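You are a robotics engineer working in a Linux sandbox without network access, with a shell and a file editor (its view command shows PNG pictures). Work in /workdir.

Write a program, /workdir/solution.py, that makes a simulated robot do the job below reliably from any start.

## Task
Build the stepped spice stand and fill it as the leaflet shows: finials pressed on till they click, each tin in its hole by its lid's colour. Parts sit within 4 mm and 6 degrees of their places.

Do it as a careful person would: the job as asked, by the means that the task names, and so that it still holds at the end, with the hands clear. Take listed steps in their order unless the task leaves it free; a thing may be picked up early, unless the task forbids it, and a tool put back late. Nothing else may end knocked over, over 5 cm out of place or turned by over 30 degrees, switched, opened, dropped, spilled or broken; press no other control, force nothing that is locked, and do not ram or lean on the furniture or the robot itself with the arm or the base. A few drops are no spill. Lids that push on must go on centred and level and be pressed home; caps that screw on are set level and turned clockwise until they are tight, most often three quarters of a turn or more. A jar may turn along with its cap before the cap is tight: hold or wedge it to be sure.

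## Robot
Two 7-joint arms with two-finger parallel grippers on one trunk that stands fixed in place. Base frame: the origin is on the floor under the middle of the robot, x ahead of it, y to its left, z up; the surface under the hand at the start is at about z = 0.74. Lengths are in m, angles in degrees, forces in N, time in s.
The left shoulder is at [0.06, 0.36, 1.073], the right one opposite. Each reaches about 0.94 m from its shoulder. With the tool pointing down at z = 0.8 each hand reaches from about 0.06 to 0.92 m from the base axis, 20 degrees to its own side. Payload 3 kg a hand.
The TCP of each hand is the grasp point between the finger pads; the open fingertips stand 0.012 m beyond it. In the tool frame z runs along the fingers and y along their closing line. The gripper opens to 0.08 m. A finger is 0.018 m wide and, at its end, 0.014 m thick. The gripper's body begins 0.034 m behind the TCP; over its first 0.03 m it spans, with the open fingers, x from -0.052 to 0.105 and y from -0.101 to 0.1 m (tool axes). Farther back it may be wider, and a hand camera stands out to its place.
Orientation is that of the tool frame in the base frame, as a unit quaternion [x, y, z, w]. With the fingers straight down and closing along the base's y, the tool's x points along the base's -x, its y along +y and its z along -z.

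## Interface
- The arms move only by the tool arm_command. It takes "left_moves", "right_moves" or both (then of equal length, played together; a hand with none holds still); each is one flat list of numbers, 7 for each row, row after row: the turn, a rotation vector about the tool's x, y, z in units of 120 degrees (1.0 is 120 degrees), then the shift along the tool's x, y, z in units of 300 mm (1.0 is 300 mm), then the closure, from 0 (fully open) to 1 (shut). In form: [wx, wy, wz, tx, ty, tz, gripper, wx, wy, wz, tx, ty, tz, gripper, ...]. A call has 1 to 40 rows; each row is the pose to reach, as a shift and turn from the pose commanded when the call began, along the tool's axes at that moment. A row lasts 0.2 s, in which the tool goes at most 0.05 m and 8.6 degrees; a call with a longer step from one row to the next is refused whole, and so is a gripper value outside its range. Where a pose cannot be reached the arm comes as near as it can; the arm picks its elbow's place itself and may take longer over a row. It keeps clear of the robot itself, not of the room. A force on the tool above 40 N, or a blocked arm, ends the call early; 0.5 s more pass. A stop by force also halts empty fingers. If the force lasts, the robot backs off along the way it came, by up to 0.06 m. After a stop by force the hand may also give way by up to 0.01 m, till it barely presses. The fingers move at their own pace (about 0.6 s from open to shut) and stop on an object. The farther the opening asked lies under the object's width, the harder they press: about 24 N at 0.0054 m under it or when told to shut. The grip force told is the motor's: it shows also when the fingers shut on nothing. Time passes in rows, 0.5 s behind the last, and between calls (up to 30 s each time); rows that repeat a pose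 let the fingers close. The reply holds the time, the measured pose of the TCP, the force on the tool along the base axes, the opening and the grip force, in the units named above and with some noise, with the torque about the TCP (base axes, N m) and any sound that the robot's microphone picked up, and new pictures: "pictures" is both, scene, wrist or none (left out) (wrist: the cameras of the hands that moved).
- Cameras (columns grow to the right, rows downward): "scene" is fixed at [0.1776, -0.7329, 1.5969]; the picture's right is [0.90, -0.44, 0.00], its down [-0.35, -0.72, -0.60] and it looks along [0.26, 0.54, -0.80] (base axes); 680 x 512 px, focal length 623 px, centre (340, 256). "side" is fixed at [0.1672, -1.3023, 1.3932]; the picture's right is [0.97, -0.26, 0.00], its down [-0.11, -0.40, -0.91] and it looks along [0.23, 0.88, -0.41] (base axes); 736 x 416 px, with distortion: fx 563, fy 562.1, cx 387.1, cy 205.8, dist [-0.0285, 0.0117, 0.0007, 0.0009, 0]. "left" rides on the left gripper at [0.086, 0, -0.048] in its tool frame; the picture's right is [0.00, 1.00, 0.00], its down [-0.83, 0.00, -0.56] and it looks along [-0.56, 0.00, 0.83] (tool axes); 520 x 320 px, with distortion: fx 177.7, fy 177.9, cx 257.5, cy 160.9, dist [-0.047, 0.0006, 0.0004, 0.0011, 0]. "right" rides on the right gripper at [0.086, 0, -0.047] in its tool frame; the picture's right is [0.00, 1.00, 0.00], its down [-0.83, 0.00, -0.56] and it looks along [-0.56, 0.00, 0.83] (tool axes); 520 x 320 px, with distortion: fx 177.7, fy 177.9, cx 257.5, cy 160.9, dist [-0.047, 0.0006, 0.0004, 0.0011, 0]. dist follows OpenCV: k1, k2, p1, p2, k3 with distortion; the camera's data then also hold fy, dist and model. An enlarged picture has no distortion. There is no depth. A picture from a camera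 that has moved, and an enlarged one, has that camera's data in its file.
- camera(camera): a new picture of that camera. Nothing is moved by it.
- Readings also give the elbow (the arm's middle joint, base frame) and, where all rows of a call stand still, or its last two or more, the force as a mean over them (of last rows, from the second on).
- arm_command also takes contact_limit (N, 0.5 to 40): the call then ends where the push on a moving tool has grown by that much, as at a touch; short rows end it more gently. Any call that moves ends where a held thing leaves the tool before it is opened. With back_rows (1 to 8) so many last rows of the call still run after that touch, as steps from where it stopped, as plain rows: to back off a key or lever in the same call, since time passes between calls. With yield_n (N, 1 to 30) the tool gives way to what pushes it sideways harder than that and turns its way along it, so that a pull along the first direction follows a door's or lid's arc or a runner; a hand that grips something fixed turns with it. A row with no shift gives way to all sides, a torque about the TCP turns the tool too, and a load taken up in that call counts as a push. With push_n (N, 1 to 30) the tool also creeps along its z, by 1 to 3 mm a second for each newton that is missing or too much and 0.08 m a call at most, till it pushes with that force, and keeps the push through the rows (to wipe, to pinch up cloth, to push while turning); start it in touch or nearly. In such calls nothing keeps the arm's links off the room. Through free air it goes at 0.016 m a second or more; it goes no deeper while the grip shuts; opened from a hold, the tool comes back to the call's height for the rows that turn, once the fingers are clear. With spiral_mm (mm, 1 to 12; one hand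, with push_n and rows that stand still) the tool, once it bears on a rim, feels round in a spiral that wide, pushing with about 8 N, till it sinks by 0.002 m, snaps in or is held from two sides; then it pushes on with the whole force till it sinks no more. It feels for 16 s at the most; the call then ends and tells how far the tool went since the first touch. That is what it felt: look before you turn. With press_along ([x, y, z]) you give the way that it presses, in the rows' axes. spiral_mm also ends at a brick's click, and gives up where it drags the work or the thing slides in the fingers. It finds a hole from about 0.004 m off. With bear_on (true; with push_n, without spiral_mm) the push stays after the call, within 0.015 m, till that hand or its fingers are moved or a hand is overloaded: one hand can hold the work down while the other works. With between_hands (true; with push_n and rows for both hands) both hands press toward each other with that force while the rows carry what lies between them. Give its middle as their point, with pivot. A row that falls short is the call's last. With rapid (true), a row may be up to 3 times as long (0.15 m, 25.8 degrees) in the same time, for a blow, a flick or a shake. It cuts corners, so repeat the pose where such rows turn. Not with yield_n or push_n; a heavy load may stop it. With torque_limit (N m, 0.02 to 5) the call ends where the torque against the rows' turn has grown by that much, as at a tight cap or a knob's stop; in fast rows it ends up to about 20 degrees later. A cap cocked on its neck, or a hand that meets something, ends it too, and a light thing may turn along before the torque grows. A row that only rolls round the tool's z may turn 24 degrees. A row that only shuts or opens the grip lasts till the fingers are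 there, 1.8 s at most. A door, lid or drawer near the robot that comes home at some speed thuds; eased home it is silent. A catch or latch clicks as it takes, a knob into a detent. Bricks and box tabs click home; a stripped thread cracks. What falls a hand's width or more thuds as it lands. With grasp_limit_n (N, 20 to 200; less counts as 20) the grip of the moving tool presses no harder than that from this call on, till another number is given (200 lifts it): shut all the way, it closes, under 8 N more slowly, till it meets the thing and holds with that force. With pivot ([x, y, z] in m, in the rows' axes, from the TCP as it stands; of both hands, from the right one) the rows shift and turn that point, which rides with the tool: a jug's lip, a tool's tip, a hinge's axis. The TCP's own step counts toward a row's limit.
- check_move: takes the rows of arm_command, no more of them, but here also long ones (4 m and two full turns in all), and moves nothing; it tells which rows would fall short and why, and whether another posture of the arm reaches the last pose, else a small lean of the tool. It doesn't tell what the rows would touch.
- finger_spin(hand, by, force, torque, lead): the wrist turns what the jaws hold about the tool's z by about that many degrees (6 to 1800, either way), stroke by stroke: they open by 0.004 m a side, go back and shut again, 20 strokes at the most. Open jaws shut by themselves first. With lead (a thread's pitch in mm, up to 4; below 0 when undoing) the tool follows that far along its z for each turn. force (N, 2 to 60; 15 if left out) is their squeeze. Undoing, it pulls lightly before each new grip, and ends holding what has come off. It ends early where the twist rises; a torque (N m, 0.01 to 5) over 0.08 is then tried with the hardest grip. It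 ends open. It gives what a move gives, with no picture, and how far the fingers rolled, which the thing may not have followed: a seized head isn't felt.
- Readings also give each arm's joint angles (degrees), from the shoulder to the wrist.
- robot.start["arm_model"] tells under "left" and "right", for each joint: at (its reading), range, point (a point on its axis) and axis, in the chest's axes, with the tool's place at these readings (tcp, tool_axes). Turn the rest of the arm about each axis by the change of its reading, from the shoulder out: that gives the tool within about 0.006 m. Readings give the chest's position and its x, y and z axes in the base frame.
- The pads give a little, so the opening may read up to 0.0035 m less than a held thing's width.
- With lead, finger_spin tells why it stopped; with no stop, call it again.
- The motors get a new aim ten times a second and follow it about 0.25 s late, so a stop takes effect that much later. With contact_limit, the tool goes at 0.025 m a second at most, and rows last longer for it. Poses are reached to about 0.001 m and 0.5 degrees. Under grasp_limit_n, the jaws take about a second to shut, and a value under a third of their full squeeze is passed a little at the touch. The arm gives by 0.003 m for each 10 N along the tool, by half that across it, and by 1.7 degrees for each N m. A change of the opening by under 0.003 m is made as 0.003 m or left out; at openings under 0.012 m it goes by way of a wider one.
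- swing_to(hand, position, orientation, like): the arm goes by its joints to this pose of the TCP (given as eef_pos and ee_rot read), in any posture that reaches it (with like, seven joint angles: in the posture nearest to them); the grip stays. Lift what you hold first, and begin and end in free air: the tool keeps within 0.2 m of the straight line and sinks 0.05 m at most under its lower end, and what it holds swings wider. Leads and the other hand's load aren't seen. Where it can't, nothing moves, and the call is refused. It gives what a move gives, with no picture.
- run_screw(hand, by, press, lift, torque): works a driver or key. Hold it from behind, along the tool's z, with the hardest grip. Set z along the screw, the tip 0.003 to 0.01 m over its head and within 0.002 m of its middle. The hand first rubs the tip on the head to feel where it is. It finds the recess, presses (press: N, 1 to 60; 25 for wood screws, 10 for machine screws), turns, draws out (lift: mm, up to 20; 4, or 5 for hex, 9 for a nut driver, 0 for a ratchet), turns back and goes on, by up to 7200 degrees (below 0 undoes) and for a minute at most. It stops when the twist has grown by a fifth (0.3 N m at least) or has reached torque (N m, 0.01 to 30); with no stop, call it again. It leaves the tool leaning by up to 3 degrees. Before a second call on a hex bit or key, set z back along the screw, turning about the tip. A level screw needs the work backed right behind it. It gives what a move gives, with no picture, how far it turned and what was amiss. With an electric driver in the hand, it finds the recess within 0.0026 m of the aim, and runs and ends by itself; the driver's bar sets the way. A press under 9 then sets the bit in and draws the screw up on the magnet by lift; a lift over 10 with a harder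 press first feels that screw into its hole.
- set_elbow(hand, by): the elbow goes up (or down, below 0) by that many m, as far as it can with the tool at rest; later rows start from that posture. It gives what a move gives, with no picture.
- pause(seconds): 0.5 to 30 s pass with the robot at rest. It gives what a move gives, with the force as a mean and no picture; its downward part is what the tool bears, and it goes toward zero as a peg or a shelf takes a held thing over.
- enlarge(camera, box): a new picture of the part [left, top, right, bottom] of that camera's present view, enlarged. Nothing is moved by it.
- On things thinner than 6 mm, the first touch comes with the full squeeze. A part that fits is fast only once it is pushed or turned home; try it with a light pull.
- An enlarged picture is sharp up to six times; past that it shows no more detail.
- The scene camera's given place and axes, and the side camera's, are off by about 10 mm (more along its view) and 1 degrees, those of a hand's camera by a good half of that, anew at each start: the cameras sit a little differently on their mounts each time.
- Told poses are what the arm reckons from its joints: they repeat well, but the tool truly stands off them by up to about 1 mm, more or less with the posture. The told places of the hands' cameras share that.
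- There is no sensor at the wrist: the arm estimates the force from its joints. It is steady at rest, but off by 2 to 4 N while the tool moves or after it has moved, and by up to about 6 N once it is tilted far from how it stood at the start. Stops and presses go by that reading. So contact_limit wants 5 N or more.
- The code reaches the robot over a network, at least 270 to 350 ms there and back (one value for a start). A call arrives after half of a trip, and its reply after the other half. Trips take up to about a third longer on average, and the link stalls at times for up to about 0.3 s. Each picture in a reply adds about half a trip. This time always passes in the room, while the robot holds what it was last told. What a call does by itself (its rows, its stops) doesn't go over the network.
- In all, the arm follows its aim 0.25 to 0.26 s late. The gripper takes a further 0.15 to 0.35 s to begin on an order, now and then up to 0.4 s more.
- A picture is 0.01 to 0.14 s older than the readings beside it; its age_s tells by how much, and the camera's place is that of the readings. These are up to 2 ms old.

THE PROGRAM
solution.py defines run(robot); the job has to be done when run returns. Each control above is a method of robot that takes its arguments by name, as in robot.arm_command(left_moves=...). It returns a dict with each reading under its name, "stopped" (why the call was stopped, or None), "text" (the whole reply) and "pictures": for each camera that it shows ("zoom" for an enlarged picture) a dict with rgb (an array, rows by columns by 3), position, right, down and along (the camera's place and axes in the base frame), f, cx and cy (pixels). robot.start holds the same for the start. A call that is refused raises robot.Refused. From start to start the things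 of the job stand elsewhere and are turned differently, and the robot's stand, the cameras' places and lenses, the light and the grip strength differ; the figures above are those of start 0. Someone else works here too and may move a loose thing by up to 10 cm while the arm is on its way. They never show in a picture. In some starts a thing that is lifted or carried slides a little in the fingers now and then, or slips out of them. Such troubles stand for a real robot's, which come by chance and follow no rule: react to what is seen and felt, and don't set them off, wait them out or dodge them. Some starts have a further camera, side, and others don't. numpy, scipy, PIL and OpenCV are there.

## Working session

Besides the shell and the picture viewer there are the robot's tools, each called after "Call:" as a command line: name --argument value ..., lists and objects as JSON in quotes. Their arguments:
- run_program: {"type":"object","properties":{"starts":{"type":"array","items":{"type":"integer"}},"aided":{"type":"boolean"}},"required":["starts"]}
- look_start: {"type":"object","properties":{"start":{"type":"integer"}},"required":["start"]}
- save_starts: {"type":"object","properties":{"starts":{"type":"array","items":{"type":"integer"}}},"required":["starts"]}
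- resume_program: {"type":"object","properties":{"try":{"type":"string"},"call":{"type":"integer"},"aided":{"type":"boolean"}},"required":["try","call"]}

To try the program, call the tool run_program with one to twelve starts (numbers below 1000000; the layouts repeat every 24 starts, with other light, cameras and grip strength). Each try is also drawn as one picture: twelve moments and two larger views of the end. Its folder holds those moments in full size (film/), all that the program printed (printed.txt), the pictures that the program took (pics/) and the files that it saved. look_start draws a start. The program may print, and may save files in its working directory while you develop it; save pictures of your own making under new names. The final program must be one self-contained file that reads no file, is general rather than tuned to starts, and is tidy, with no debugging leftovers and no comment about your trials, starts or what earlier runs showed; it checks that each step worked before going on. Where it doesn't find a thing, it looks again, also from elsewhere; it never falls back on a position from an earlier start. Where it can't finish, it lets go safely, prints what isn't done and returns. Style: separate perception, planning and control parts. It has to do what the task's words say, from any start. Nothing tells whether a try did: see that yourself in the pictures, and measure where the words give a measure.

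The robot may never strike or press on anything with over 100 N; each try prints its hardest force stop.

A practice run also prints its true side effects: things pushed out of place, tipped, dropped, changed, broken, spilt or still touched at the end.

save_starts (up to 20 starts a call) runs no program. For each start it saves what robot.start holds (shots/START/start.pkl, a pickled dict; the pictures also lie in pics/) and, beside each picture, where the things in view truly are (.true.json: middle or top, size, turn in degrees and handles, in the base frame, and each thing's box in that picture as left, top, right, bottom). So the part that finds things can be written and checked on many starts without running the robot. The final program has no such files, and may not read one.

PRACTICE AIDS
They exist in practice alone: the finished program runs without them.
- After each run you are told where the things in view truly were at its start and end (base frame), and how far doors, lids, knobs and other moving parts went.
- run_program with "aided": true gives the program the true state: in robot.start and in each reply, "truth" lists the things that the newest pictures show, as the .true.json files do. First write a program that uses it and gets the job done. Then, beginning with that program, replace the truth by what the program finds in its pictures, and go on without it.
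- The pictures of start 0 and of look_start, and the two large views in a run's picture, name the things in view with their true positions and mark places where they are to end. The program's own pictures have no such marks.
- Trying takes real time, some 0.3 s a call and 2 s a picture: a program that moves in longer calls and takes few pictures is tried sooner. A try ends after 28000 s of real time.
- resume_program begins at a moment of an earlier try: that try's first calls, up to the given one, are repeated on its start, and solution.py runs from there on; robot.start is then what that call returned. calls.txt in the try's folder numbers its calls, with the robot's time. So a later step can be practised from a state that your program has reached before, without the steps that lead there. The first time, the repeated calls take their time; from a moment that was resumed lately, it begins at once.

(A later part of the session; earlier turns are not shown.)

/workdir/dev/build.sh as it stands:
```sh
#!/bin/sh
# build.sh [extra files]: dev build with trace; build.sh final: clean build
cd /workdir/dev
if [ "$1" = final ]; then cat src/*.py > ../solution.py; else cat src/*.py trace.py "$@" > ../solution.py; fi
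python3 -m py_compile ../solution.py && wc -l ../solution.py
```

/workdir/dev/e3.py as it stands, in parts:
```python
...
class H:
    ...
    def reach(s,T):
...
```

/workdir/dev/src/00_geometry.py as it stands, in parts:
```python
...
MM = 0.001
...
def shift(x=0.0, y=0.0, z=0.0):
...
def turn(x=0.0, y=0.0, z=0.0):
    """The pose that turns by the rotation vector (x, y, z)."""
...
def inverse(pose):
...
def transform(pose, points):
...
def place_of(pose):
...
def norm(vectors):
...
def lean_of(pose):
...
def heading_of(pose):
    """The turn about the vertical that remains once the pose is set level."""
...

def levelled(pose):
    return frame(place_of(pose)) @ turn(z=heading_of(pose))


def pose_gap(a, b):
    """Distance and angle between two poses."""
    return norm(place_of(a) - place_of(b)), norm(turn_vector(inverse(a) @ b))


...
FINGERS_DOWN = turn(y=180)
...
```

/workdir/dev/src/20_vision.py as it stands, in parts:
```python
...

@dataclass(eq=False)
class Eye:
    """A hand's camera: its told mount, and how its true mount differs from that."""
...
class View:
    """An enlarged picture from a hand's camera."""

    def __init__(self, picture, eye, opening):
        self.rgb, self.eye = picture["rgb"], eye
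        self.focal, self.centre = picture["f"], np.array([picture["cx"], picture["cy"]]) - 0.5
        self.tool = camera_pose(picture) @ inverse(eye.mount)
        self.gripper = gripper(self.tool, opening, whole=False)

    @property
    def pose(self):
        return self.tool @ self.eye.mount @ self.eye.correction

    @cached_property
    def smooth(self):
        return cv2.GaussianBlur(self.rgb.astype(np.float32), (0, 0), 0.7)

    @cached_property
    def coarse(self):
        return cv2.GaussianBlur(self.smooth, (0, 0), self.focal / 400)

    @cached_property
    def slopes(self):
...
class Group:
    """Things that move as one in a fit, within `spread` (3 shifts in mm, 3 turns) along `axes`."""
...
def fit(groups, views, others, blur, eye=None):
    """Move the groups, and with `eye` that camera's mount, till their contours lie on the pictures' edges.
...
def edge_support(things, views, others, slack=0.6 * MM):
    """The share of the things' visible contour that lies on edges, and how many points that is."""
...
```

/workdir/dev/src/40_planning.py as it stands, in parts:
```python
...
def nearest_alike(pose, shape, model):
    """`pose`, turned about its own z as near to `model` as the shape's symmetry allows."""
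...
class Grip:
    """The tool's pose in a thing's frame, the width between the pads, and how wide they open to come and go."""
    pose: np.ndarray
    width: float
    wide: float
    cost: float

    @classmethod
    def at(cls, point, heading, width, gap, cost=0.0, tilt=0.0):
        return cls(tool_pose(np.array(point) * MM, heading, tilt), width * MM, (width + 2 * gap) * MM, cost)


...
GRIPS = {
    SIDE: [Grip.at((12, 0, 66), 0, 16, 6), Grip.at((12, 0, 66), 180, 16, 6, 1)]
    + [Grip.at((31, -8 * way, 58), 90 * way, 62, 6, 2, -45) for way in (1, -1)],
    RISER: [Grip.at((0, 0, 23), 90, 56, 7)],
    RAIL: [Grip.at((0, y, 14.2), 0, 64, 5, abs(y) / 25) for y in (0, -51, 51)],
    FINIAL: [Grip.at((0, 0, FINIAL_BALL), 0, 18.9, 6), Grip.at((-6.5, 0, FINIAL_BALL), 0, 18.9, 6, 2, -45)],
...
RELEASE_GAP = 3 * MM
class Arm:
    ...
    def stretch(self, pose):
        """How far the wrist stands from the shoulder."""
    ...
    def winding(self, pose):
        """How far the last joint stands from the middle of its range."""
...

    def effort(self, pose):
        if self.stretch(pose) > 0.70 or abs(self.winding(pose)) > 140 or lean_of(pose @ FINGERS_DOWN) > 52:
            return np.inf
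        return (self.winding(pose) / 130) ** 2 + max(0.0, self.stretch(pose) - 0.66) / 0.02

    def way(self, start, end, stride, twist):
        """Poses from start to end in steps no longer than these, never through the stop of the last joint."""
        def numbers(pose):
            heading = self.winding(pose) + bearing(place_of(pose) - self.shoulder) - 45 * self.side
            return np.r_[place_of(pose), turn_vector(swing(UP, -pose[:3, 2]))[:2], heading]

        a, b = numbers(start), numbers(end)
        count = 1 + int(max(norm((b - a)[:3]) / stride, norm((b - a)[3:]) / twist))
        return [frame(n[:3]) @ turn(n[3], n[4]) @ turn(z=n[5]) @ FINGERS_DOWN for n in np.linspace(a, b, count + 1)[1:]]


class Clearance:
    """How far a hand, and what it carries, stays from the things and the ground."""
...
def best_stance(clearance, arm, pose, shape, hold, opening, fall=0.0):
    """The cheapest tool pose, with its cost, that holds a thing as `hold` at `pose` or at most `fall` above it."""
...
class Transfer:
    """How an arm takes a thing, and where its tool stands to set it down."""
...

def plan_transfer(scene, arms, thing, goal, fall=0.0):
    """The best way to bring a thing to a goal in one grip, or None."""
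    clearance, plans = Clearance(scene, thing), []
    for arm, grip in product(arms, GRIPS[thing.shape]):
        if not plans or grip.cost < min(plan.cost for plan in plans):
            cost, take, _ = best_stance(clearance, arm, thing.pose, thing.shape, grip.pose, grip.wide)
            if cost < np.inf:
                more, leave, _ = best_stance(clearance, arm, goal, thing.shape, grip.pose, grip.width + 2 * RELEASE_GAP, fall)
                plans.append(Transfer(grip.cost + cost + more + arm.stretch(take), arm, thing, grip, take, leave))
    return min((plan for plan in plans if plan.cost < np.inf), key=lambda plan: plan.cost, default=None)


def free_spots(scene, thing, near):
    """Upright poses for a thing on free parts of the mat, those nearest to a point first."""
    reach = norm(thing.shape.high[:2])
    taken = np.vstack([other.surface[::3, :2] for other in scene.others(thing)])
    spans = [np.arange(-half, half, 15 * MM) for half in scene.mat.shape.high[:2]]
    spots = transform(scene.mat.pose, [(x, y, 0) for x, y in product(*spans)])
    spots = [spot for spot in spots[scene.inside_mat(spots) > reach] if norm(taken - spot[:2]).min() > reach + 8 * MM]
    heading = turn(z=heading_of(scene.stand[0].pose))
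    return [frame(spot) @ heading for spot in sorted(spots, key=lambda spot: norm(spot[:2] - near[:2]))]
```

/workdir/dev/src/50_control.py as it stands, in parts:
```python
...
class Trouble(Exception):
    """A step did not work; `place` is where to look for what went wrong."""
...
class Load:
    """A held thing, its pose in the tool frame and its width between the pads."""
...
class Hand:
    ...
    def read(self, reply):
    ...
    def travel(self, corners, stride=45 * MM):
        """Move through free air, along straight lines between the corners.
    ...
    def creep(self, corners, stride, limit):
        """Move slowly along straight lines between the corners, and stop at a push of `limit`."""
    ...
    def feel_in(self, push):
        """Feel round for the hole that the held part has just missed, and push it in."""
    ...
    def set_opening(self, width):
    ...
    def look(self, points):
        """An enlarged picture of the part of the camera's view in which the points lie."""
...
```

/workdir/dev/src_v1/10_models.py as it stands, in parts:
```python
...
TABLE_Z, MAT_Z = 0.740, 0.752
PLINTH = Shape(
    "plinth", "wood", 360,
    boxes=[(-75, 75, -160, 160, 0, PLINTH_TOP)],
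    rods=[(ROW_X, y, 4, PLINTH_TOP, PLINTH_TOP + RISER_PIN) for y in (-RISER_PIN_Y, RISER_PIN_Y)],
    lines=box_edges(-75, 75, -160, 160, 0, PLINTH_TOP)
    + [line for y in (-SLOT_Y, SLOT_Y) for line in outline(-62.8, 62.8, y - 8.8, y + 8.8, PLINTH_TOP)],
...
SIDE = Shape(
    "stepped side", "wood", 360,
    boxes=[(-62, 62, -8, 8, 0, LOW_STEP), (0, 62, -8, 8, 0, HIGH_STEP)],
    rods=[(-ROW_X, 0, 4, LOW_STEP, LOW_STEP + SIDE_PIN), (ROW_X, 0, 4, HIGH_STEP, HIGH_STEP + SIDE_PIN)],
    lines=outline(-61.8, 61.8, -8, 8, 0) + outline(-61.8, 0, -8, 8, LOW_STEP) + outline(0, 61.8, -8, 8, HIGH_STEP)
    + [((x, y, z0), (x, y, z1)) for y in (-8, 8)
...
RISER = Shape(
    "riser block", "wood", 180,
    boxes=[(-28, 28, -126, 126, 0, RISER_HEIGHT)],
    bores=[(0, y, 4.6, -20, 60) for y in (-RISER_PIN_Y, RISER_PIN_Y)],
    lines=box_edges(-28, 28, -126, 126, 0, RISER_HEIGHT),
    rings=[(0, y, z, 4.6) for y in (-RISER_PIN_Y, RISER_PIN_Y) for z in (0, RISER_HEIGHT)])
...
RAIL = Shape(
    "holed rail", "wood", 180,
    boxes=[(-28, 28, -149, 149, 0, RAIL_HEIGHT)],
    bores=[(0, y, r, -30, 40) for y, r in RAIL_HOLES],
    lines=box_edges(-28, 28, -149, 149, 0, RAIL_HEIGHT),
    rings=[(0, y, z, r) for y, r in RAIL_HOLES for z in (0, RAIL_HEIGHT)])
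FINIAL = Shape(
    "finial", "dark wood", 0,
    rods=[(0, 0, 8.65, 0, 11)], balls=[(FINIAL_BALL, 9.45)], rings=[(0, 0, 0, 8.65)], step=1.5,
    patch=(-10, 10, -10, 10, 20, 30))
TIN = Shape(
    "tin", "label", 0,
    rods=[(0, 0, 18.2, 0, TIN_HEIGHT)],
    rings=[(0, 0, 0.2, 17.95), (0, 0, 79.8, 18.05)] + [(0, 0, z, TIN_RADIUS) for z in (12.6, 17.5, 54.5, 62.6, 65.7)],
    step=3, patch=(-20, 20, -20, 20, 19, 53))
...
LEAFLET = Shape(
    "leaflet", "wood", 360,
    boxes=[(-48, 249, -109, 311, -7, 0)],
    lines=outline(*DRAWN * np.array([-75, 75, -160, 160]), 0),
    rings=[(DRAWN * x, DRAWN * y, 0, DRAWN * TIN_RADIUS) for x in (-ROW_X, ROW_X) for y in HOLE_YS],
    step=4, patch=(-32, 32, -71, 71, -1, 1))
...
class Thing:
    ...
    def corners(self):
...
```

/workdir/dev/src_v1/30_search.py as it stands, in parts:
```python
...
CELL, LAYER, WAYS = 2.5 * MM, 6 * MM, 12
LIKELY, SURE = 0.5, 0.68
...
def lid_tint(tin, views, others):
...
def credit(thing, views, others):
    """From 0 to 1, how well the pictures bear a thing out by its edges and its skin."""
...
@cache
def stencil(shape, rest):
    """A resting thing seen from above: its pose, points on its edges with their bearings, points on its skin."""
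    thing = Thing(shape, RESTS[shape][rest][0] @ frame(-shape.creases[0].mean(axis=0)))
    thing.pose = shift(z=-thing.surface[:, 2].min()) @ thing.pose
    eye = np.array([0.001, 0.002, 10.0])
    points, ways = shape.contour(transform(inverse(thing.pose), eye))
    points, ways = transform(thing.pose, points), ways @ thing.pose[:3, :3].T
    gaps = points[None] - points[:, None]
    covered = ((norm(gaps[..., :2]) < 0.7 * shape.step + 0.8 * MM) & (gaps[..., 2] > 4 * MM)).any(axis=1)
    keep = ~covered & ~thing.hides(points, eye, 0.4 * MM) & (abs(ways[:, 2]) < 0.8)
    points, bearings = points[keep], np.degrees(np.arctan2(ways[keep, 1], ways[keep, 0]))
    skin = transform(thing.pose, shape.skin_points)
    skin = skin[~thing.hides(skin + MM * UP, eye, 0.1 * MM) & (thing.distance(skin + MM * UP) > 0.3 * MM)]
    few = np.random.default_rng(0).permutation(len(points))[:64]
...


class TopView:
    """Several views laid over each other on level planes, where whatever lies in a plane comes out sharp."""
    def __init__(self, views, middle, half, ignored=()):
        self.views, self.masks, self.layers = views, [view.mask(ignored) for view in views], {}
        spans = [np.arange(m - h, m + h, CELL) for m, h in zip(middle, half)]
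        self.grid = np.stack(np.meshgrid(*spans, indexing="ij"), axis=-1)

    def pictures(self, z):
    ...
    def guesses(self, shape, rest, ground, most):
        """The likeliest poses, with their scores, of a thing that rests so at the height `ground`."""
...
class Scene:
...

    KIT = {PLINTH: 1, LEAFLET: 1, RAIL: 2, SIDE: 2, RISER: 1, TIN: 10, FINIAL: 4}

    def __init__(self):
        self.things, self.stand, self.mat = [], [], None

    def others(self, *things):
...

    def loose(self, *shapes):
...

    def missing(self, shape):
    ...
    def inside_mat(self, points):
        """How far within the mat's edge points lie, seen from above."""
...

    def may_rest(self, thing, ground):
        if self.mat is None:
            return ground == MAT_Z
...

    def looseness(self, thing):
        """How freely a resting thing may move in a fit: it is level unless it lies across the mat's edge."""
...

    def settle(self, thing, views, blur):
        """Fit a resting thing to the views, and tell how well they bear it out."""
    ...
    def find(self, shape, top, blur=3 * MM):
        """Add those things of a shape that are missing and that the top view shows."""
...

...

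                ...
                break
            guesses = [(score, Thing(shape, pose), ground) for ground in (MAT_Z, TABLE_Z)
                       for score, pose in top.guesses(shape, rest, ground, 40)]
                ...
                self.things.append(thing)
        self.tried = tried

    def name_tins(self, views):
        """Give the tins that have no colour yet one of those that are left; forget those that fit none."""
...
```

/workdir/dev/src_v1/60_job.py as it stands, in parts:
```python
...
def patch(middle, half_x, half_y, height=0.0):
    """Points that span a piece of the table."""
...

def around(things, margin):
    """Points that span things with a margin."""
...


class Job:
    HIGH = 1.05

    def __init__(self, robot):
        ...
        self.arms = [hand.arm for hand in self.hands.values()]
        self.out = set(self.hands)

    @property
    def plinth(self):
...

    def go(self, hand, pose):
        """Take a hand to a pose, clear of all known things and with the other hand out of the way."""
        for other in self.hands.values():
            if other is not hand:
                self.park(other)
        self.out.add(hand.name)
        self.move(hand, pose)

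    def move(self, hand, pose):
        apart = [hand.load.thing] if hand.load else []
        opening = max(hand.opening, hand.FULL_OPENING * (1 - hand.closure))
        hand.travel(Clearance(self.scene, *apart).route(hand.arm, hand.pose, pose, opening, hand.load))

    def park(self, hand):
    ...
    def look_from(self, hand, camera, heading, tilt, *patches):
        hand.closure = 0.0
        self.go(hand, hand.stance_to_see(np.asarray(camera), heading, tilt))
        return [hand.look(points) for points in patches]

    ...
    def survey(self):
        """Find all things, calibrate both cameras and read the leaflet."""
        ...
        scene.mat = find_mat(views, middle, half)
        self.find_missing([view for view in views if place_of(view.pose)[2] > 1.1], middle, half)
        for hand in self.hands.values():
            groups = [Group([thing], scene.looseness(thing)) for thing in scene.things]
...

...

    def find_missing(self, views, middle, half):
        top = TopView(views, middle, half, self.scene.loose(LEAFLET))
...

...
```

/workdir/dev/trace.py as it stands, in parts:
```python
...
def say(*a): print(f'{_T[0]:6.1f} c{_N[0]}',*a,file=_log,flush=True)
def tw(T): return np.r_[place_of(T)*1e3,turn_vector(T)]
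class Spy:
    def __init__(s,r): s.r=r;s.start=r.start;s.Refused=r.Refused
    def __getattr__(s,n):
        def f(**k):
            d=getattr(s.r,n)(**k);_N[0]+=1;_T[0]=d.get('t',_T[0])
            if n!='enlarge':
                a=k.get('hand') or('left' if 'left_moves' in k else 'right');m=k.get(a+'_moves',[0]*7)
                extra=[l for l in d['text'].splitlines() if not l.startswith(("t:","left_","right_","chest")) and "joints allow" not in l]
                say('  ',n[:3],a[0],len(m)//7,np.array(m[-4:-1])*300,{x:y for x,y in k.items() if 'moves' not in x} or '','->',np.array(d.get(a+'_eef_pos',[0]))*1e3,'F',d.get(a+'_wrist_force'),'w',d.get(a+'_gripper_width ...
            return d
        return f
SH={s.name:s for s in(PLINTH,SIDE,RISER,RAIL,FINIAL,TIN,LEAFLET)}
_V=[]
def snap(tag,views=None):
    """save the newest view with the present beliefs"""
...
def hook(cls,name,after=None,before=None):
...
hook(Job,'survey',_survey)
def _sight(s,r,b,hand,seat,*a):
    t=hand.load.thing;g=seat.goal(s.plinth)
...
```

```bash
cd /workdir/dev && cat > sub.py <<'E'
def sub(f,a,b,n=1):
    f=f if '/' in f or f.endswith('.py') else __import__('glob').glob(f'/workdir/dev/src/{f}*')[0]
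    s=open(f).read();assert a in s,(f,a);open(f,'w').write(s.replace(a,b,n))
def cut(f,a,b,new):
    """replace from a up to (not including) b"""
    f=f if '/' in f or f.endswith('.py') else __import__('glob').glob(f'/workdir/dev/src/{f}*')[0]
    s=open(f).read();i=s.index(a);j=s.index(b,i) if b else len(s);open(f,'w').write(s[:i]+new+s[j:])
E
python3 - <<'E'
from sub import *
sub('40','Grip.at((0, y, 14.2), 0, 64, 5,','Grip.at((0, y, 14.2), 0, 66, 6,')
cut('00','def levelled','def pose_gap','')
sub('40','''@dataclass
class Grip:''','''@dataclass(eq=False)
class Grip:''')
sub('40','''    @classmethod
    def at(''','''    @property
    def leans(self):
        return lean_of(self.pose @ FINGERS_DOWN) > 1

    @classmethod
    def at(''')
cut('40','    def effort(self, pose):','    def way(','''    def effort(self, pose):
        """How awkward a pose is; infinite if it is out of reach. A leaning wrist takes over some of the winding."""
        lean = lean_of(pose @ FINGERS_DOWN)
        if self.stretch(pose) > 0.70 or abs(self.winding(pose)) > 140 + 0.6 * lean or lean > 52:
            return np.inf
        return (self.winding(pose) / 130) ** 2 + max(0.0, self.stretch(pose) - 0.66) / 0.02 + 8 * abs(pose[2, 1])

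''')
cut('40','def plan_transfer','def free_spots','''def plan_transfer(scene, arms, thing, goal, fall, grips, qualms):
    """The best way to bring a thing to a goal in one of the grips, or None; `qualms` adds to their costs."""
    clearance, plans = Clearance(scene, thing), []
    for arm, grip in product(arms, grips):
        base = grip.cost + qualms(arm, grip)
        if not plans or base < min(plan.cost for plan in plans):
            cost, take, _ = best_stance(clearance, arm, thing.pose, thing.shape, grip.pose, grip.wide)
            if cost < np.inf:
                more, leave, _ = best_stance(clearance, arm, goal, thing.shape, grip.pose, grip.width + 2 * RELEASE_GAP, fall)
                plans.append(Transfer(base + cost + more + arm.stretch(take), arm, thing, grip, take, leave))
    return cheapest(plans)


def cheapest(plans):
    return min((plan for plan in plans if plan and plan.cost < np.inf), key=lambda plan: plan.cost, default=None)


''')
sub('30',"        self.tried = tried\n","")
cut('30','    def may_rest','    def looseness','''    def grounds(self, top):
        """The heights of the table, the mat and the stand's level faces in a top view."""
        faces = [thing for thing in self.stand if thing.shape in (PLINTH, RISER, RAIL) and top.covers(thing.middle, -0.15)]
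        return [MAT_Z, TABLE_Z] + [top_of(thing) for thing in faces if top.close]

    def may_rest(self, thing, ground):
        if ground > MAT_Z + MM:
            foot = np.array([(*thing.middle[:2], ground)])
            return any(abs(top_of(other) - ground) < MM and other.distance(foot)[0] < 12 * MM for other in self.stand)
        if self.mat is None:
            return ground == MAT_Z
        inside = self.inside_mat(thing.middle)[0]
        return inside > -12 * MM if ground == MAT_Z else inside < 8 * MM

''')
sub('30','for ground in (MAT_Z, TABLE_Z)','for ground in self.grounds(top)')
sub('30','''@cache
def stencil''','''def top_of(thing):
    """The height of a level part's flat top."""
    return thing.pose[2, 3] + thing.shape.boxes[0][5]


@cache
def stencil''')
sub('30','''        spans = [np.arange(m - h, m + h, CELL) for m, h in zip(middle, half)]
        self.grid = np.stack(np.meshgrid(*spans, indexing="ij"), axis=-1)
''','''        self.middle, self.half, self.close = np.array(middle), np.array(half), max(half) < 0.3
        spans = [np.arange(m - h, m + h, CELL) for m, h in zip(middle, half)]
        self.grid = np.stack(np.meshgrid(*spans, indexing="ij"), axis=-1)

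    def covers(self, point, margin):
        return (abs(point[:2] - self.middle) < self.half - margin).all()
''')
sub('30','''    def name_tins(''','''    def review(self, top):
        """Fit the stand and the loose things in a top view anew, and forget those that have gone."""
        if top.covers(self.stand[0].middle, -0.05):
            self.refind_stand(top)
        for thing in self.loose(*GRIPS):
            if top.covers(thing.middle, 0.03) and self.settle(thing, top.views, 2 * MM) < LIKELY:
                self.things.remove(thing)

    def refind_stand(self, top):
        """Fit the stand where it was or, if it isn't there, wherever the top view shows a plinth."""
        def tried_at(pose):
            parts = [Thing(thing.shape, pose @ inverse(self.stand[0].pose) @ thing.pose) for thing in self.stand]
            fit([Group(parts, (6, 6, 0.3, 0.05, 0.05, 3))], top.views, self.others(*self.stand), 3 * MM)
            return edge_support(parts, top.views, parts + self.others(*self.stand))[0], parts

        trials = [tried_at(self.stand[0].pose)]
        if trials[0][0] < SURE:
            trials += [tried_at(pose @ turn(z=flip)) for _, pose in top.guesses(PLINTH, 0, MAT_Z, 3) for flip in (0, 180)]
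        support, parts = max(trials, key=lambda trial: trial[0])
        if support > LIKELY:
            for thing, part in zip(self.stand, parts):
                thing.pose = part.pose

    def name_tins(''')
sub('30','self.loose(*GRIPS)','self.loose(*self.PARTS)')
sub('30','''TIN: 10, FINIAL: 4}
''','''TIN: 10, FINIAL: 4}
    PARTS = (RAIL, SIDE, RISER, TIN, FINIAL)
''')
cut('60','def around(','class Job','''def close_ups(things, margin):
    """Sets of points for pictures of things of one shape: one set or, if they are long, one for each end."""
    shape = things[0].shape
    low, high = shape.low - margin, shape.high + margin
    spans = [(low[1], -0.04), (0.04, high[1])] if high[1] > 0.1 else [(low[1], high[1])]
    boxes = [list(product((low[0], high[0]), span, (low[2], high[2]))) for span in spans]
    return [np.vstack([transform(thing.pose, box) for thing in things]) for box in boxes]


''')
sub('60','''    HIGH = 1.05
''','''    ATTEMPTS = 6
''')
sub('60','''        self.out = set(self.hands)
''','''        self.out, self.failed = set(self.hands), []
''')
sub('60','''        hand.closure = 0.0
        self.go(hand, hand.stance''','''        self.go(hand, hand.stance''')
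cut('60','    def find_missing(',None,'''    def find_missing(self, views, top):
        for shape in self.scene.KIT:
            self.scene.find(shape, top)
        self.scene.name_tins(views)

    def inspect(self, spot):
        """Look at the things round a point from three sides, and bring the scene up to date there."""
        hand = max(self.hands.values(), key=lambda hand: bool(hand.load) + hand.arm.side * spot[1] + 0.1 * (hand.name in self.out))
        middle, views = np.array([*spot[:2], MAT_Z]), []
        for x, y in ((-0.1, -0.09), (0.02, 0.0), (-0.1, 0.09)):
            views += self.look_from(hand, middle + (x, y, 0.38), 0, 18, patch(middle, 0.17, 0.2, 0.06))
        top = TopView(views, middle[:2], (0.19, 0.22), self.scene.loose(LEAFLET) + ([hand.load.thing] if hand.load else []))
        self.scene.review(top)
        self.find_missing(views, top)

    def search(self, near):
        """Look round a point, and then all over the table for as long as a part is missing."""
        self.inspect(near)
        zones = [place_of(self.plinth.pose) + (x, y, 0) for x in (-0.03, 0.22) for y in (-0.5, -0.24, 0.02, 0.28, 0.5)]
        for zone in sorted(zones, key=lambda zone: norm(zone[:2] - near[:2])):
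            if any(map(self.scene.missing, self.scene.PARTS)):
                self.inspect(zone)

    # ---------------------------------------------------------------- handling

    def take(self, plan):
        """Look at a thing from close by, and grip it."""
        hand, thing, grip = self.hands[plan.arm.name], plan.thing, plan.grip
        back = max(0.0, thing.corners[:, 2].max() - plan.take[2, 3]) + 30 * MM
        self.park_others(hand)
        hand.closure = 1 - grip.wide / hand.FULL_OPENING
        self.go(hand, shift(z=back) @ plan.take)
        held_as, place = inverse(thing.pose) @ plan.take, thing.middle
        if self.scene.settle(thing, [hand.look(points) for points in close_ups([thing], 22 * MM)], 3 * MM) < LIKELY:
            self.scene.things.remove(thing)
            raise Trouble(f"the {thing.name} isn't where it was", place)
        tool = thing.pose @ held_as
        if hand.creep([shift(z=back - 8 * MM) @ tool, tool], 5 * MM, 10)["stopped"]:
            raise Trouble(f"the fingers met something on their way to the {thing.name}", place)
        hand.set_opening(0.0)
        if not -5 * MM < hand.opening - grip.width < 3 * MM:
            hand.set_opening(grip.wide)
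            raise Trouble(f"the fingers missed the {thing.name}", place)
        hand.load = Load(thing, inverse(tool) @ thing.pose, grip.width)
        return hand

    def sight(self, hand, seat, blur):
        """Measure in the same pictures how the hand holds its part and where the stand is."""
        thing, scene = hand.load.thing, self.scene
        guides = [guide.thing for guide, _ in seat.guides]
        goal = Thing(thing.shape, nearest_alike(seat.goal(self.plinth), thing.shape, thing.pose))
        views = [hand.look(points) for points in close_ups([thing, goal], 20 * MM)]
        groups = [Group([thing], (3, 0.7, 1.5, 0.7, 4, 0.7), views[-1].tool), Group(scene.stand, (2, 2, 0.3, 0.05, 0.05, 0.5))]
        fit(groups, views, scene.things, blur)
        if guides:
            fit([Group([guide], (0.5, 0.5, 0.1, 0.2, 0.2, 0.2)) for guide in guides], views, scene.things, 0.7 * MM)
        if credit(thing, views, scene.things) < 0.4:
            raise Trouble(f"the {thing.name} isn't in the fingers as it was", thing.middle)
        hand.load.pose = inverse(views[-1].tool) @ thing.pose

    def insert(self, hand, seat, leave):
        """Line the held part up over its place and lower it home, feeling for the hole if it misses."""
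        def tool_at(height):
            goal = nearest_alike(seat.goal(self.plinth), seat.shape, leave @ hand.load.pose)
            return shift(z=height) @ goal @ inverse(hand.load.pose)

        def height():
            return hand.load.thing.pose[2, 3] - seat.goal(self.plinth)[2, 3]

        rest = (leave @ hand.load.pose)[2, 3] - seat.goal(self.plinth)[2, 3]
        rest = rest if rest > 1.5 * MM and seat.fall else 0.0
        push = 25 if seat.shape is FINIAL else 8
        overview = 90 * MM if seat.shape is RISER else seat.entry + 25 * MM
        self.go(hand, tool_at(overview))
        for _ in range(3):
            self.sight(hand, seat, 3 * MM)
            hand.travel([tool_at(seat.entry + 5 * MM)], 15 * MM)
            self.sight(hand, seat, MM)
            hand.creep([tool_at(seat.entry + 2 * MM), tool_at(rest or -push * 0.3 * MM - MM)], 2.5 * MM, push)
            if height() > rest + 2.5 * MM:
                hand.feel_in(push + 2)
            if height() < rest + 2.5 * MM:
                return
            hand.travel([shift(z=overview - height()) @ hand.pose], 15 * MM)
        raise Trouble(f"the {seat.name} doesn't go into its place", hand.load.thing.middle)

    def set_down(self, hand, leave):
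        """Lower the held thing till it stands, and let go of it."""
        self.go(hand, shift(z=20 * MM) @ leave)
        hand.creep([shift(z=-10 * MM) @ leave], 2.5 * MM, 7)
        self.let_go(hand)

    def let_go(self, hand):
        """Open the fingers a little and lift them clear."""
        thing, width = hand.load.thing, hand.load.width
        hand.load = None
        hand.set_opening(width + 2 * RELEASE_GAP)
        rise = max(0.0, thing.corners[:, 2].max() - hand.pose[2, 3]) + 35 * MM
        hand.travel([shift(z=rise) @ hand.aim], 15 * MM)

    def seated(self, hand, seat, thing):
        """Check from above that a part sits in its place."""
        scene, goal = self.scene, seat.goal(self.plinth)
        thing.pose = nearest_alike(goal, seat.shape, thing.pose)
        views = [hand.look(points) for points in close_ups([thing], 22 * MM)]
        groups = [Group(scene.stand, (1, 1, 0.3, 0.05, 0.05, 0.3)), Group([thing], (1, 1, 0.5, 0.5, 0.5, 0.5))]
        fit(groups, views, scene.things, 1.5 * MM)
        distance, angle = pose_gap(nearest_alike(thing.pose, seat.shape, goal), seat.goal(self.plinth))
        return credit(thing, views, scene.things) > 0.45 and distance < 2.5 * MM and angle < 4

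    # ---------------------------------------------------------------- the steps

    def qualms(self, arm, grip):
        """What speaks against an arm and a grip: that the arm is parked, or that they have failed before."""
        return 1.0 * (arm.name not in self.out) + 0.7 * self.failed.count((arm, grip))

    def plan_for(self, seat):
        """The best transfer of a loose part straight to its seat, or None."""
        grips = [grip for grip in GRIPS[seat.shape] if not grip.leans]
        return cheapest(plan_transfer(self.scene, self.arms, thing, seat.goal(self.plinth), seat.fall, grips, self.qualms)
                        for thing in self.candidates(seat))

    def candidates(self, seat):
        return [thing for thing in self.scene.loose(seat.shape) if thing.colour == seat.colour]

    def stand_up(self, seat):
        """Put a part that lies, or can't be gripped as its seat needs it, upright on a free spot."""
        for thing in self.candidates(seat):
            spots = free_spots(self.scene, thing, thing.middle)[:40]
            plan = cheapest(plan_transfer(self.scene, self.arms, thing, spot, 0.0, GRIPS[thing.shape], self.qualms) for spot in spots[::3])
            if plan:
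                self.failed.append((plan.arm, plan.grip))
                self.set_down(self.take(plan), plan.leave)
                return
        raise Trouble(f"no way to take the {seat.name}", self.candidates(seat)[0].middle)

    def bring(self, seat):
        if not self.candidates(seat):
            raise Trouble(f"the {seat.name} isn't in sight", self.plinth.middle)
        plan = self.plan_for(seat)
        if plan is None:
            self.stand_up(seat)
            plan = self.plan_for(seat)
        if plan is None:
            raise Trouble(f"no way to bring the {seat.name} to its place", self.plinth.middle)
        self.failed.append((plan.arm, plan.grip))
        hand = self.take(plan)
        self.insert(hand, seat, plan.leave)
        self.let_go(hand)
        if not self.seated(hand, seat, plan.thing):
            raise Trouble(f"the {seat.name} doesn't sit in its place", plan.thing.middle)
        seat.thing = plan.thing
        self.scene.stand.append(plan.thing)

    def empty_hands(self):
        """Put what a hand still holds on a free spot, and forget where a thing is that has slipped out."""
        for hand in self.hands.values():
            if hand.load and hand.opening < hand.load.width - 6 * MM:
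                self.scene.things.remove(hand.load.thing)
                hand.load = None
            if hand.load:
                load, clearance = hand.load, Clearance(self.scene, hand.load.thing)
                for spot in free_spots(self.scene, load.thing, load.thing.middle):
                    cost, leave, _ = best_stance(clearance, hand.arm, spot, load.thing.shape, inverse(load.pose), load.width + 2 * RELEASE_GAP)
                    if cost < np.inf:
                        self.set_down(hand, leave)
                        break

    def fill(self, seat):
        """Bring a part to its seat; after any trouble, empty the hands, look round and begin again."""
        self.failed, place = [], None
        for _ in range(self.ATTEMPTS):
            try:
                if place is not None:
                    self.empty_hands()
                    self.search(place)
                self.bring(seat)
                return True
            except Trouble as trouble:
                print(f"{seat.name}: {trouble}")
                place = trouble.place
        return False

    def run(self):
        self.survey()
        if any(map(self.scene.missing, self.scene.PARTS)):
            self.search(self.plinth.middle + (0.05, 0.3, 0))
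        for seat in self.seats:
            if not self.fill(seat):
                break
        self.empty_hands()
        for hand in self.hands.values():
            self.park(hand)


def run(robot):
    Job(robot).run()
''')
cut('60','    def go(self','    def move(','''    def go(self, hand, pose):
        """Take a hand to a pose, clear of all known things and with the other hand out of the way."""
        self.park_others(hand)
        self.out.add(hand.name)
        self.move(hand, pose)

    def park_others(self, hand):
        for other in self.hands.values():
            if other is not hand:
                self.park(other)

''')
sub('60','''        self.park_others(hand)
        hand.closure''','''        hand.closure''')
cut('60','    def go(self','    def move(','''    def go(self, hand, pose):
        """Take a hand to a pose, clear of all known things and with the other hand out of the way."""
        for other in self.hands.values():
            if other is not hand:
                self.park(other)
        self.out.add(hand.name)
        self.move(hand, pose)

''')
sub('60','''        self.find_missing([view for view in views if place_of(view.pose)[2] > 1.1], middle, half)
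''','''        high = [view for view in views if place_of(view.pose)[2] > 1.1]
        self.find_missing(high, TopView(high, middle, half, scene.loose(LEAFLET)))
''')
cut('/workdir/dev/trace.py','class Spy','SH=','''class Spy:
    def __init__(s,r): s.r=r;s.start=r.start;s.Refused=r.Refused
    def __getattr__(s,n):
        def f(**k):
            d=getattr(s.r,n)(**k);_N[0]+=1;_T[0]=d.get('t',_T[0])
            if n!='enlarge':
                a=k.get('hand') or('left' if 'left_moves' in k else 'right');m=k.get(a+'_moves',[0]*7)
                extra=[l for l in d['text'].splitlines() if not l.startswith(("t:","left_","right_","chest")) and "joints allow" not in l]
                say('  ',n[:3],a[0],len(m)//7,(np.array(m[-4:-1])*300).round(1),{x:y for x,y in k.items() if 'moves' not in x} or '','->',np.array(d.get(a+'_eef_pos',[0]))*1e3,'F',d.get(a+'_wrist_force'),'w',d.get(a+'_gripper_width'),d.get(a+'_grip_force'),*extra)
            elif _N[0]<6: say(list(d))
            return d
        return f
''')
cut('/workdir/dev/trace.py','def _sight','def run','''def _off(s,seat,t):
    g=seat.goal(s.plinth);return tw(inverse(g)@nearest_alike(t.pose,t.shape,g))
def _last(t): return _V[-2:] if t.shape.high[1]>.1 else _V[-1:]
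def _sight(s,r,b,hand,seat,*a):
    t=hand.load.thing;g=seat.goal(s.plinth)
    say('sight',seat.name,'slid',tw(hand.load.pose@inverse(b[0])),'stand',tw(inverse(b[1])@s.plinth.pose)[[0,1,2,5]],'goal',tw(inverse(b[2])@g)[[0,1,2,5]],'off',_off(s,seat,t),'cr',round(credit(t,_last(t),s.scene.things),2),round(edge_support(s.scene.stand,_last(t),s.scene.things)[0],2),f'#{_N[1]+1}');snap('sight',_last(t))
hook(Job,'sight',_sight,lambda s,h,seat,*a:(h.load.pose,s.plinth.pose,seat.goal(s.plinth)))
def _take(s,r,b,plan,*a):
    t=plan.thing;say('TOOK',t.name,'moved',tw(inverse(b)@t.pose),'cr',round(credit(t,_last(t),s.scene.things),2),lid_tint(t,_V[-1:],s.scene.things) if t.shape is TIN else '',f'#{_N[1]+1}');snap('take',_last(t))
hook(Job,'take',_take,lambda s,p,*a:(say('TAKE',p.thing.name,p.arm.name,round(p.cost,1),place_of(p.grip.pose)*1e3,'at',p.thing.middle*1e3,'lean',round(lean_of(p.thing.pose)),*[round(heading_of(x@FINGERS_DOWN)) for x in(p.take,p.leave)]),p.thing.pose)[1])
def _seated(s,r,b,hand,seat,t):
    say('SEATED',seat.name,r,_off(s,seat,t),round(credit(t,_last(t),s.scene.things),2),f'#{_N[1]+1}','cpu',round(time.process_time()));snap('seated',_last(t))
hook(Job,'seated',_seated)
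_S=[None]
hook(Job,'insert',lambda s,r,b,hand,seat,*a:say('INSERTED',seat.name,_off(s,seat,hand.load.thing)),lambda s,h,seat,*a:_S.__setitem__(0,seat))
hook(Hand,'feel_in',lambda h,r,b,*a:say('FELT',_S[0].name,b,'->',_off(_J[0],_S[0],h.load.thing)),lambda h,*a:_off(_J[0],_S[0],h.load.thing))
def _insp(s,r,b,spot):
    say('INSPECT',np.array(spot[:2]),'gone',[t.name for t in b if t not in s.scene.things],'new',[(t.name,(t.middle*1e3).round().tolist(),round(lean_of(t.pose))) for t in s.scene.things if t not in b],'missing',{sh.name:s.scene.missing(sh) for sh in s.scene.KIT if s.scene.missing(sh)},f'#{_N[1]+1}');snap('inspect',_V[-3:])
hook(Job,'inspect',_insp,lambda s,*a:list(s.scene.things))
hook(Job,'bring');hook(Job,'set_down',lambda s,*a:say('SETDOWN'))
''')
E
./build.sh
```

```text
1577 ../solution.py
```

Call:
run_program --starts '[0,1,4,5]'

```text
start 0: the program ran to its end; ended at 582 s after 278 calls; force stops 0; side effects: none; picture: runs/011_start0/film.png
truly, at the start (base frame, m): rack plinth middle [0.407, -0.065, 0.769], turned -92.0 degrees; stepped side middle [0.392, -0.265, 0.799], turned -92.0 degrees; stepped side middle [0.391, -0.315, 0.799], turned -92.0 degrees; riser block middle [0.448, -0.472, 0.768], turned -71.0 degrees; holed rail middle [0.54, -0.069, 0.756], turned -92.0 degrees; holed rail middle [0.643, -0.068, 0.756], turned -99.0 degrees; basil tin middle [0.564, 0.144, 0.792], turned -107.0 degrees; caraway tin middle [0.43, 0.214, 0.792], turned -90.0 degrees; chilli tin middle [0.499, 0.225, 0.792], turned -1.0 degrees; fennel tin middle [0.663, 0.122, 0.792], turned -6.0 degrees; juniper tin middle [0.362, 0.216, 0.792], turned -90.0 degrees; mace tin middle [0.496, 0.146, 0.792], turned -73.0 degrees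; mustard tin middle [0.651, 0.238, 0.792], turned -158.0 degrees; nigella tin middle [0.33, 0.156, 0.792], turned -135.0 degrees; sesame tin middle [0.566, 0.211, 0.792], turned -73.0 degrees; sumac tin middle [0.388, 0.147, 0.792], turned 82.0 degrees
truly, at the end (base frame, m): rack plinth middle [0.408, -0.066, 0.769], turned -92.0 degrees; stepped side middle [0.413, 0.071, 0.807], turned -92.0 degrees; stepped side middle [0.404, -0.204, 0.807], turned -92.0 degrees; riser block middle [0.439, -0.068, 0.789], turned -92.0 degrees; holed rail middle [0.439, -0.067, 0.841], turned 88.0 degrees; holed rail middle [0.378, -0.066, 0.806], turned 88.0 degrees; basil tin middle [0.443, 0.034, 0.847], turned -64.0 degrees; caraway tin middle [0.442, -0.017, 0.847], turned -137.0 degrees; chilli tin middle [0.44, -0.068, 0.847], turned -33.0 degrees; fennel tin middle [0.436, -0.119, 0.847], turned -38.0 degrees; juniper tin middle [0.436, -0.168, 0.847], turned -121.0 degrees; mace tin middle [0.381, 0.036, 0.812], turned -30.0 degrees; mustard tin middle [0.38, -0.014, 0.812], turned 125.0 degrees; nigella tin middle [0.33, 0.156, 0.792], turned -135.0 degrees; sesame tin middle [0.566, 0.211, 0.792], turned -73.0 degrees; sumac tin middle [0.388, 0.147, 0.792], turned 82.0 degrees
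yellow tin: the yellow tin doesn't sit in its place
yellow tin: no way to take the yellow tin
yellow tin: no way to take the yellow tin
yellow tin: no way to take the yellow tin
yellow tin: no way to take the yellow tin
yellow tin: no way to take the yellow tin
seated 15 t 581.9 cpu 83

start 1: the program ran to its end; ended at 410 s after 210 calls; force stops 0; side effects: none; picture: runs/011_start1/film.png
truly, at the start (base frame, m): rack plinth middle [0.456, -0.049, 0.769], turned -91.0 degrees; stepped side middle [0.442, -0.249, 0.799], turned -91.0 degrees; stepped side middle [0.441, -0.299, 0.799], turned -91.0 degrees; riser block middle [0.503, -0.449, 0.768], turned -152.0 degrees; holed rail middle [0.589, -0.052, 0.756], turned -91.0 degrees; holed rail middle [0.675, -0.054, 0.756], turned -91.0 degrees; basil tin middle [0.611, 0.161, 0.792], turned -106.0 degrees; caraway tin middle [0.454, 0.247, 0.792], turned -56.0 degrees; chilli tin middle [0.533, 0.255, 0.792], turned -87.0 degrees; fennel tin middle [0.703, 0.15, 0.792], turned 94.0 degrees; juniper tin middle [0.371, 0.261, 0.792], turned -168.0 degrees; mace tin middle [0.537, 0.19, 0.792], turned -21.0 degrees; mustard tin middle [0.7, 0.26, 0.792], turned 25.0 degrees; nigella tin middle [0.413, 0.15, 0.792], turned 90.0 degrees; sesame tin middle [0.613, 0.254, 0.792], turned 132.0 degrees; sumac tin middle [0.475, 0.164, 0.792], turned -106.0 degrees
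truly, at the end (base frame, m): rack plinth middle [0.454, -0.049, 0.769], turned -91.0 degrees; stepped side middle [0.457, 0.087, 0.807], turned -91.0 degrees; stepped side middle [0.451, -0.186, 0.807], turned -91.0 degrees; riser block middle [0.485, -0.05, 0.789], turned -91.0 degrees; holed rail middle [0.485, -0.05, 0.841], turned 89.0 degrees; holed rail middle [0.423, -0.049, 0.806], turned -91.0 degrees; basil tin middle [0.486, 0.052, 0.847], turned -92.0 degrees; caraway tin middle [0.485, 0.002, 0.847], turned -72.0 degrees; chilli tin middle [0.484, -0.05, 0.847], turned -118.0 degrees; fennel tin middle [0.774, 0.017, 0.758], turned 103.0 degrees; juniper tin middle [0.371, 0.261, 0.792], turned -168.0 degrees; mace tin middle [0.537, 0.19, 0.792], turned -21.0 degrees; mustard tin middle [0.7, 0.26, 0.792], turned 25.0 degrees; nigella tin middle [0.413, 0.15, 0.792], turned 90.0 degrees; sesame tin middle [0.613, 0.254, 0.792], turned 132.0 degrees; sumac tin middle [0.475, 0.164, 0.792], turned -106.0 degrees
teal tin: the teal tin slipped out of the fingers
EXC IndexError('index 0 is out of bounds for axis 0 with size 0')
seated 12 t 409.5 cpu 37

start 4: the program ran to its end; ended at 544 s after 283 calls; force stops 0; side effects: none; picture: runs/011_start4/film.png
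truly, at the start (base frame, m): rack plinth middle [0.452, 0.024, 0.769], turned -90.0 degrees; stepped side middle [0.443, -0.176, 0.799], turned -90.0 degrees; stepped side middle [0.443, -0.226, 0.799], turned -90.0 degrees; riser block middle [0.497, -0.379, 0.768], turned -88.0 degrees; holed rail middle [0.585, 0.025, 0.756], turned -90.0 degrees; holed rail middle [0.701, 0.0, 0.756], turned 100.0 degrees; basil tin middle [0.601, 0.238, 0.792], turned -105.0 degrees; caraway tin middle [0.465, 0.304, 0.792], turned -88.0 degrees; chilli tin middle [0.533, 0.305, 0.792], turned -71.0 degrees; fennel tin middle [0.669, 0.239, 0.792], turned -105.0 degrees; juniper tin middle [0.386, 0.323, 0.792], turned -179.0 degrees; mace tin middle [0.533, 0.238, 0.792], turned -71.0 degrees; mustard tin middle [0.702, 0.321, 0.792], turned 163.0 degrees; nigella tin middle [0.38, 0.266, 0.792], turned -13.0 degrees; sesame tin middle [0.601, 0.305, 0.792], turned -71.0 degrees; sumac tin middle [0.465, 0.237, 0.792], turned -105.0 degrees
truly, at the end (base frame, m): rack plinth middle [0.452, 0.024, 0.769], turned -90.0 degrees; stepped side middle [0.452, -0.112, 0.807], turned -90.0 degrees; stepped side middle [0.452, 0.161, 0.807], turned -90.0 degrees; riser block middle [0.483, 0.024, 0.789], turned -90.0 degrees; holed rail middle [0.484, 0.025, 0.841], turned 90.0 degrees; holed rail middle [0.421, 0.024, 0.806], turned -90.0 degrees; basil tin middle [0.483, 0.126, 0.847], turned -135.0 degrees; caraway tin middle [0.483, 0.075, 0.847], turned -117.0 degrees; chilli tin middle [0.483, 0.026, 0.847], turned -100.0 degrees; fennel tin middle [0.484, -0.026, 0.847], turned -149.0 degrees; juniper tin middle [0.484, -0.076, 0.847], turned 153.0 degrees; mace tin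 middle [0.421, 0.126, 0.812], turned -55.0 degrees; mustard tin middle [0.421, 0.075, 0.812], turned 163.0 degrees; nigella tin middle [0.42, 0.025, 0.812], turned -88.0 degrees; sesame tin middle [0.421, -0.027, 0.812], turned -70.0 degrees; sumac tin middle [0.421, -0.077, 0.812], turned -165.0 degrees
seated 19 t 544.3 cpu 48

start 5: the program ran to its end; ended at 328 s after 158 calls; force stops 0; side effects: none; picture: runs/011_start5/film.png
truly, at the start (base frame, m): rack plinth middle [0.459, -0.086, 0.769], turned -92.0 degrees; stepped side middle [0.442, -0.285, 0.799], turned -92.0 degrees; stepped side middle [0.441, -0.335, 0.799], turned -92.0 degrees; riser block middle [0.537, -0.458, 0.769], turned 158.0 degrees; holed rail middle [0.591, -0.09, 0.756], turned -92.0 degrees; holed rail middle [0.677, -0.093, 0.756], turned -92.0 degrees; basil tin middle [0.616, 0.122, 0.792], turned -107.0 degrees; caraway tin middle [0.471, 0.287, 0.758], turned 53.0 degrees; chilli tin middle [0.554, 0.291, 0.758], turned 179.0 degrees; fennel tin middle [0.684, 0.12, 0.792], turned -107.0 degrees; juniper tin middle [0.39, 0.202, 0.792], turned 132.0 degrees; mace tin middle [0.542, 0.112, 0.792], turned -133.0 degrees; mustard tin middle [0.684, 0.196, 0.792], turned 55.0 degrees; nigella tin middle [0.372, 0.133, 0.792], turned 160.0 degrees; sesame tin middle [0.618, 0.189, 0.792], turned -73.0 degrees; sumac tin middle [0.461, 0.12, 0.792], turned -12.0 degrees
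truly, at the end (base frame, m): rack plinth middle [0.461, -0.086, 0.769], turned -91.0 degrees; stepped side middle [0.458, -0.223, 0.807], turned -91.0 degrees; stepped side middle [0.464, 0.051, 0.807], turned -91.0 degrees; riser block middle [0.492, -0.086, 0.789], turned -91.0 degrees; holed rail middle [0.492, -0.087, 0.841], turned 89.0 degrees; holed rail middle [0.431, -0.086, 0.806], turned -91.0 degrees; basil tin middle [0.616, 0.122, 0.792], turned -107.0 degrees; caraway tin middle [0.471, 0.287, 0.758], turned 53.0 degrees; chilli tin middle [0.554, 0.291, 0.758], turned 179.0 degrees; fennel tin middle [0.684, 0.12, 0.792], turned -107.0 degrees; juniper tin middle [0.39, 0.202, 0.792], turned 132.0 degrees; mace tin middle [0.542, 0.112, 0.792], turned -133.0 degrees; mustard tin middle [0.684, 0.196, 0.792], turned 55.0 degrees; nigella tin middle [0.372, 0.133, 0.792], turned 160.0 degrees; sesame tin middle [0.618, 0.189, 0.792], turned -73.0 degrees; sumac tin middle [0.461, 0.12, 0.792], turned -12.0 degrees
back left finial: the back left finial doesn't sit in its place
EXC IndexError('index 0 is out of bounds for axis 0 with size 0')
seated 7 t 327.1 cpu 32
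```

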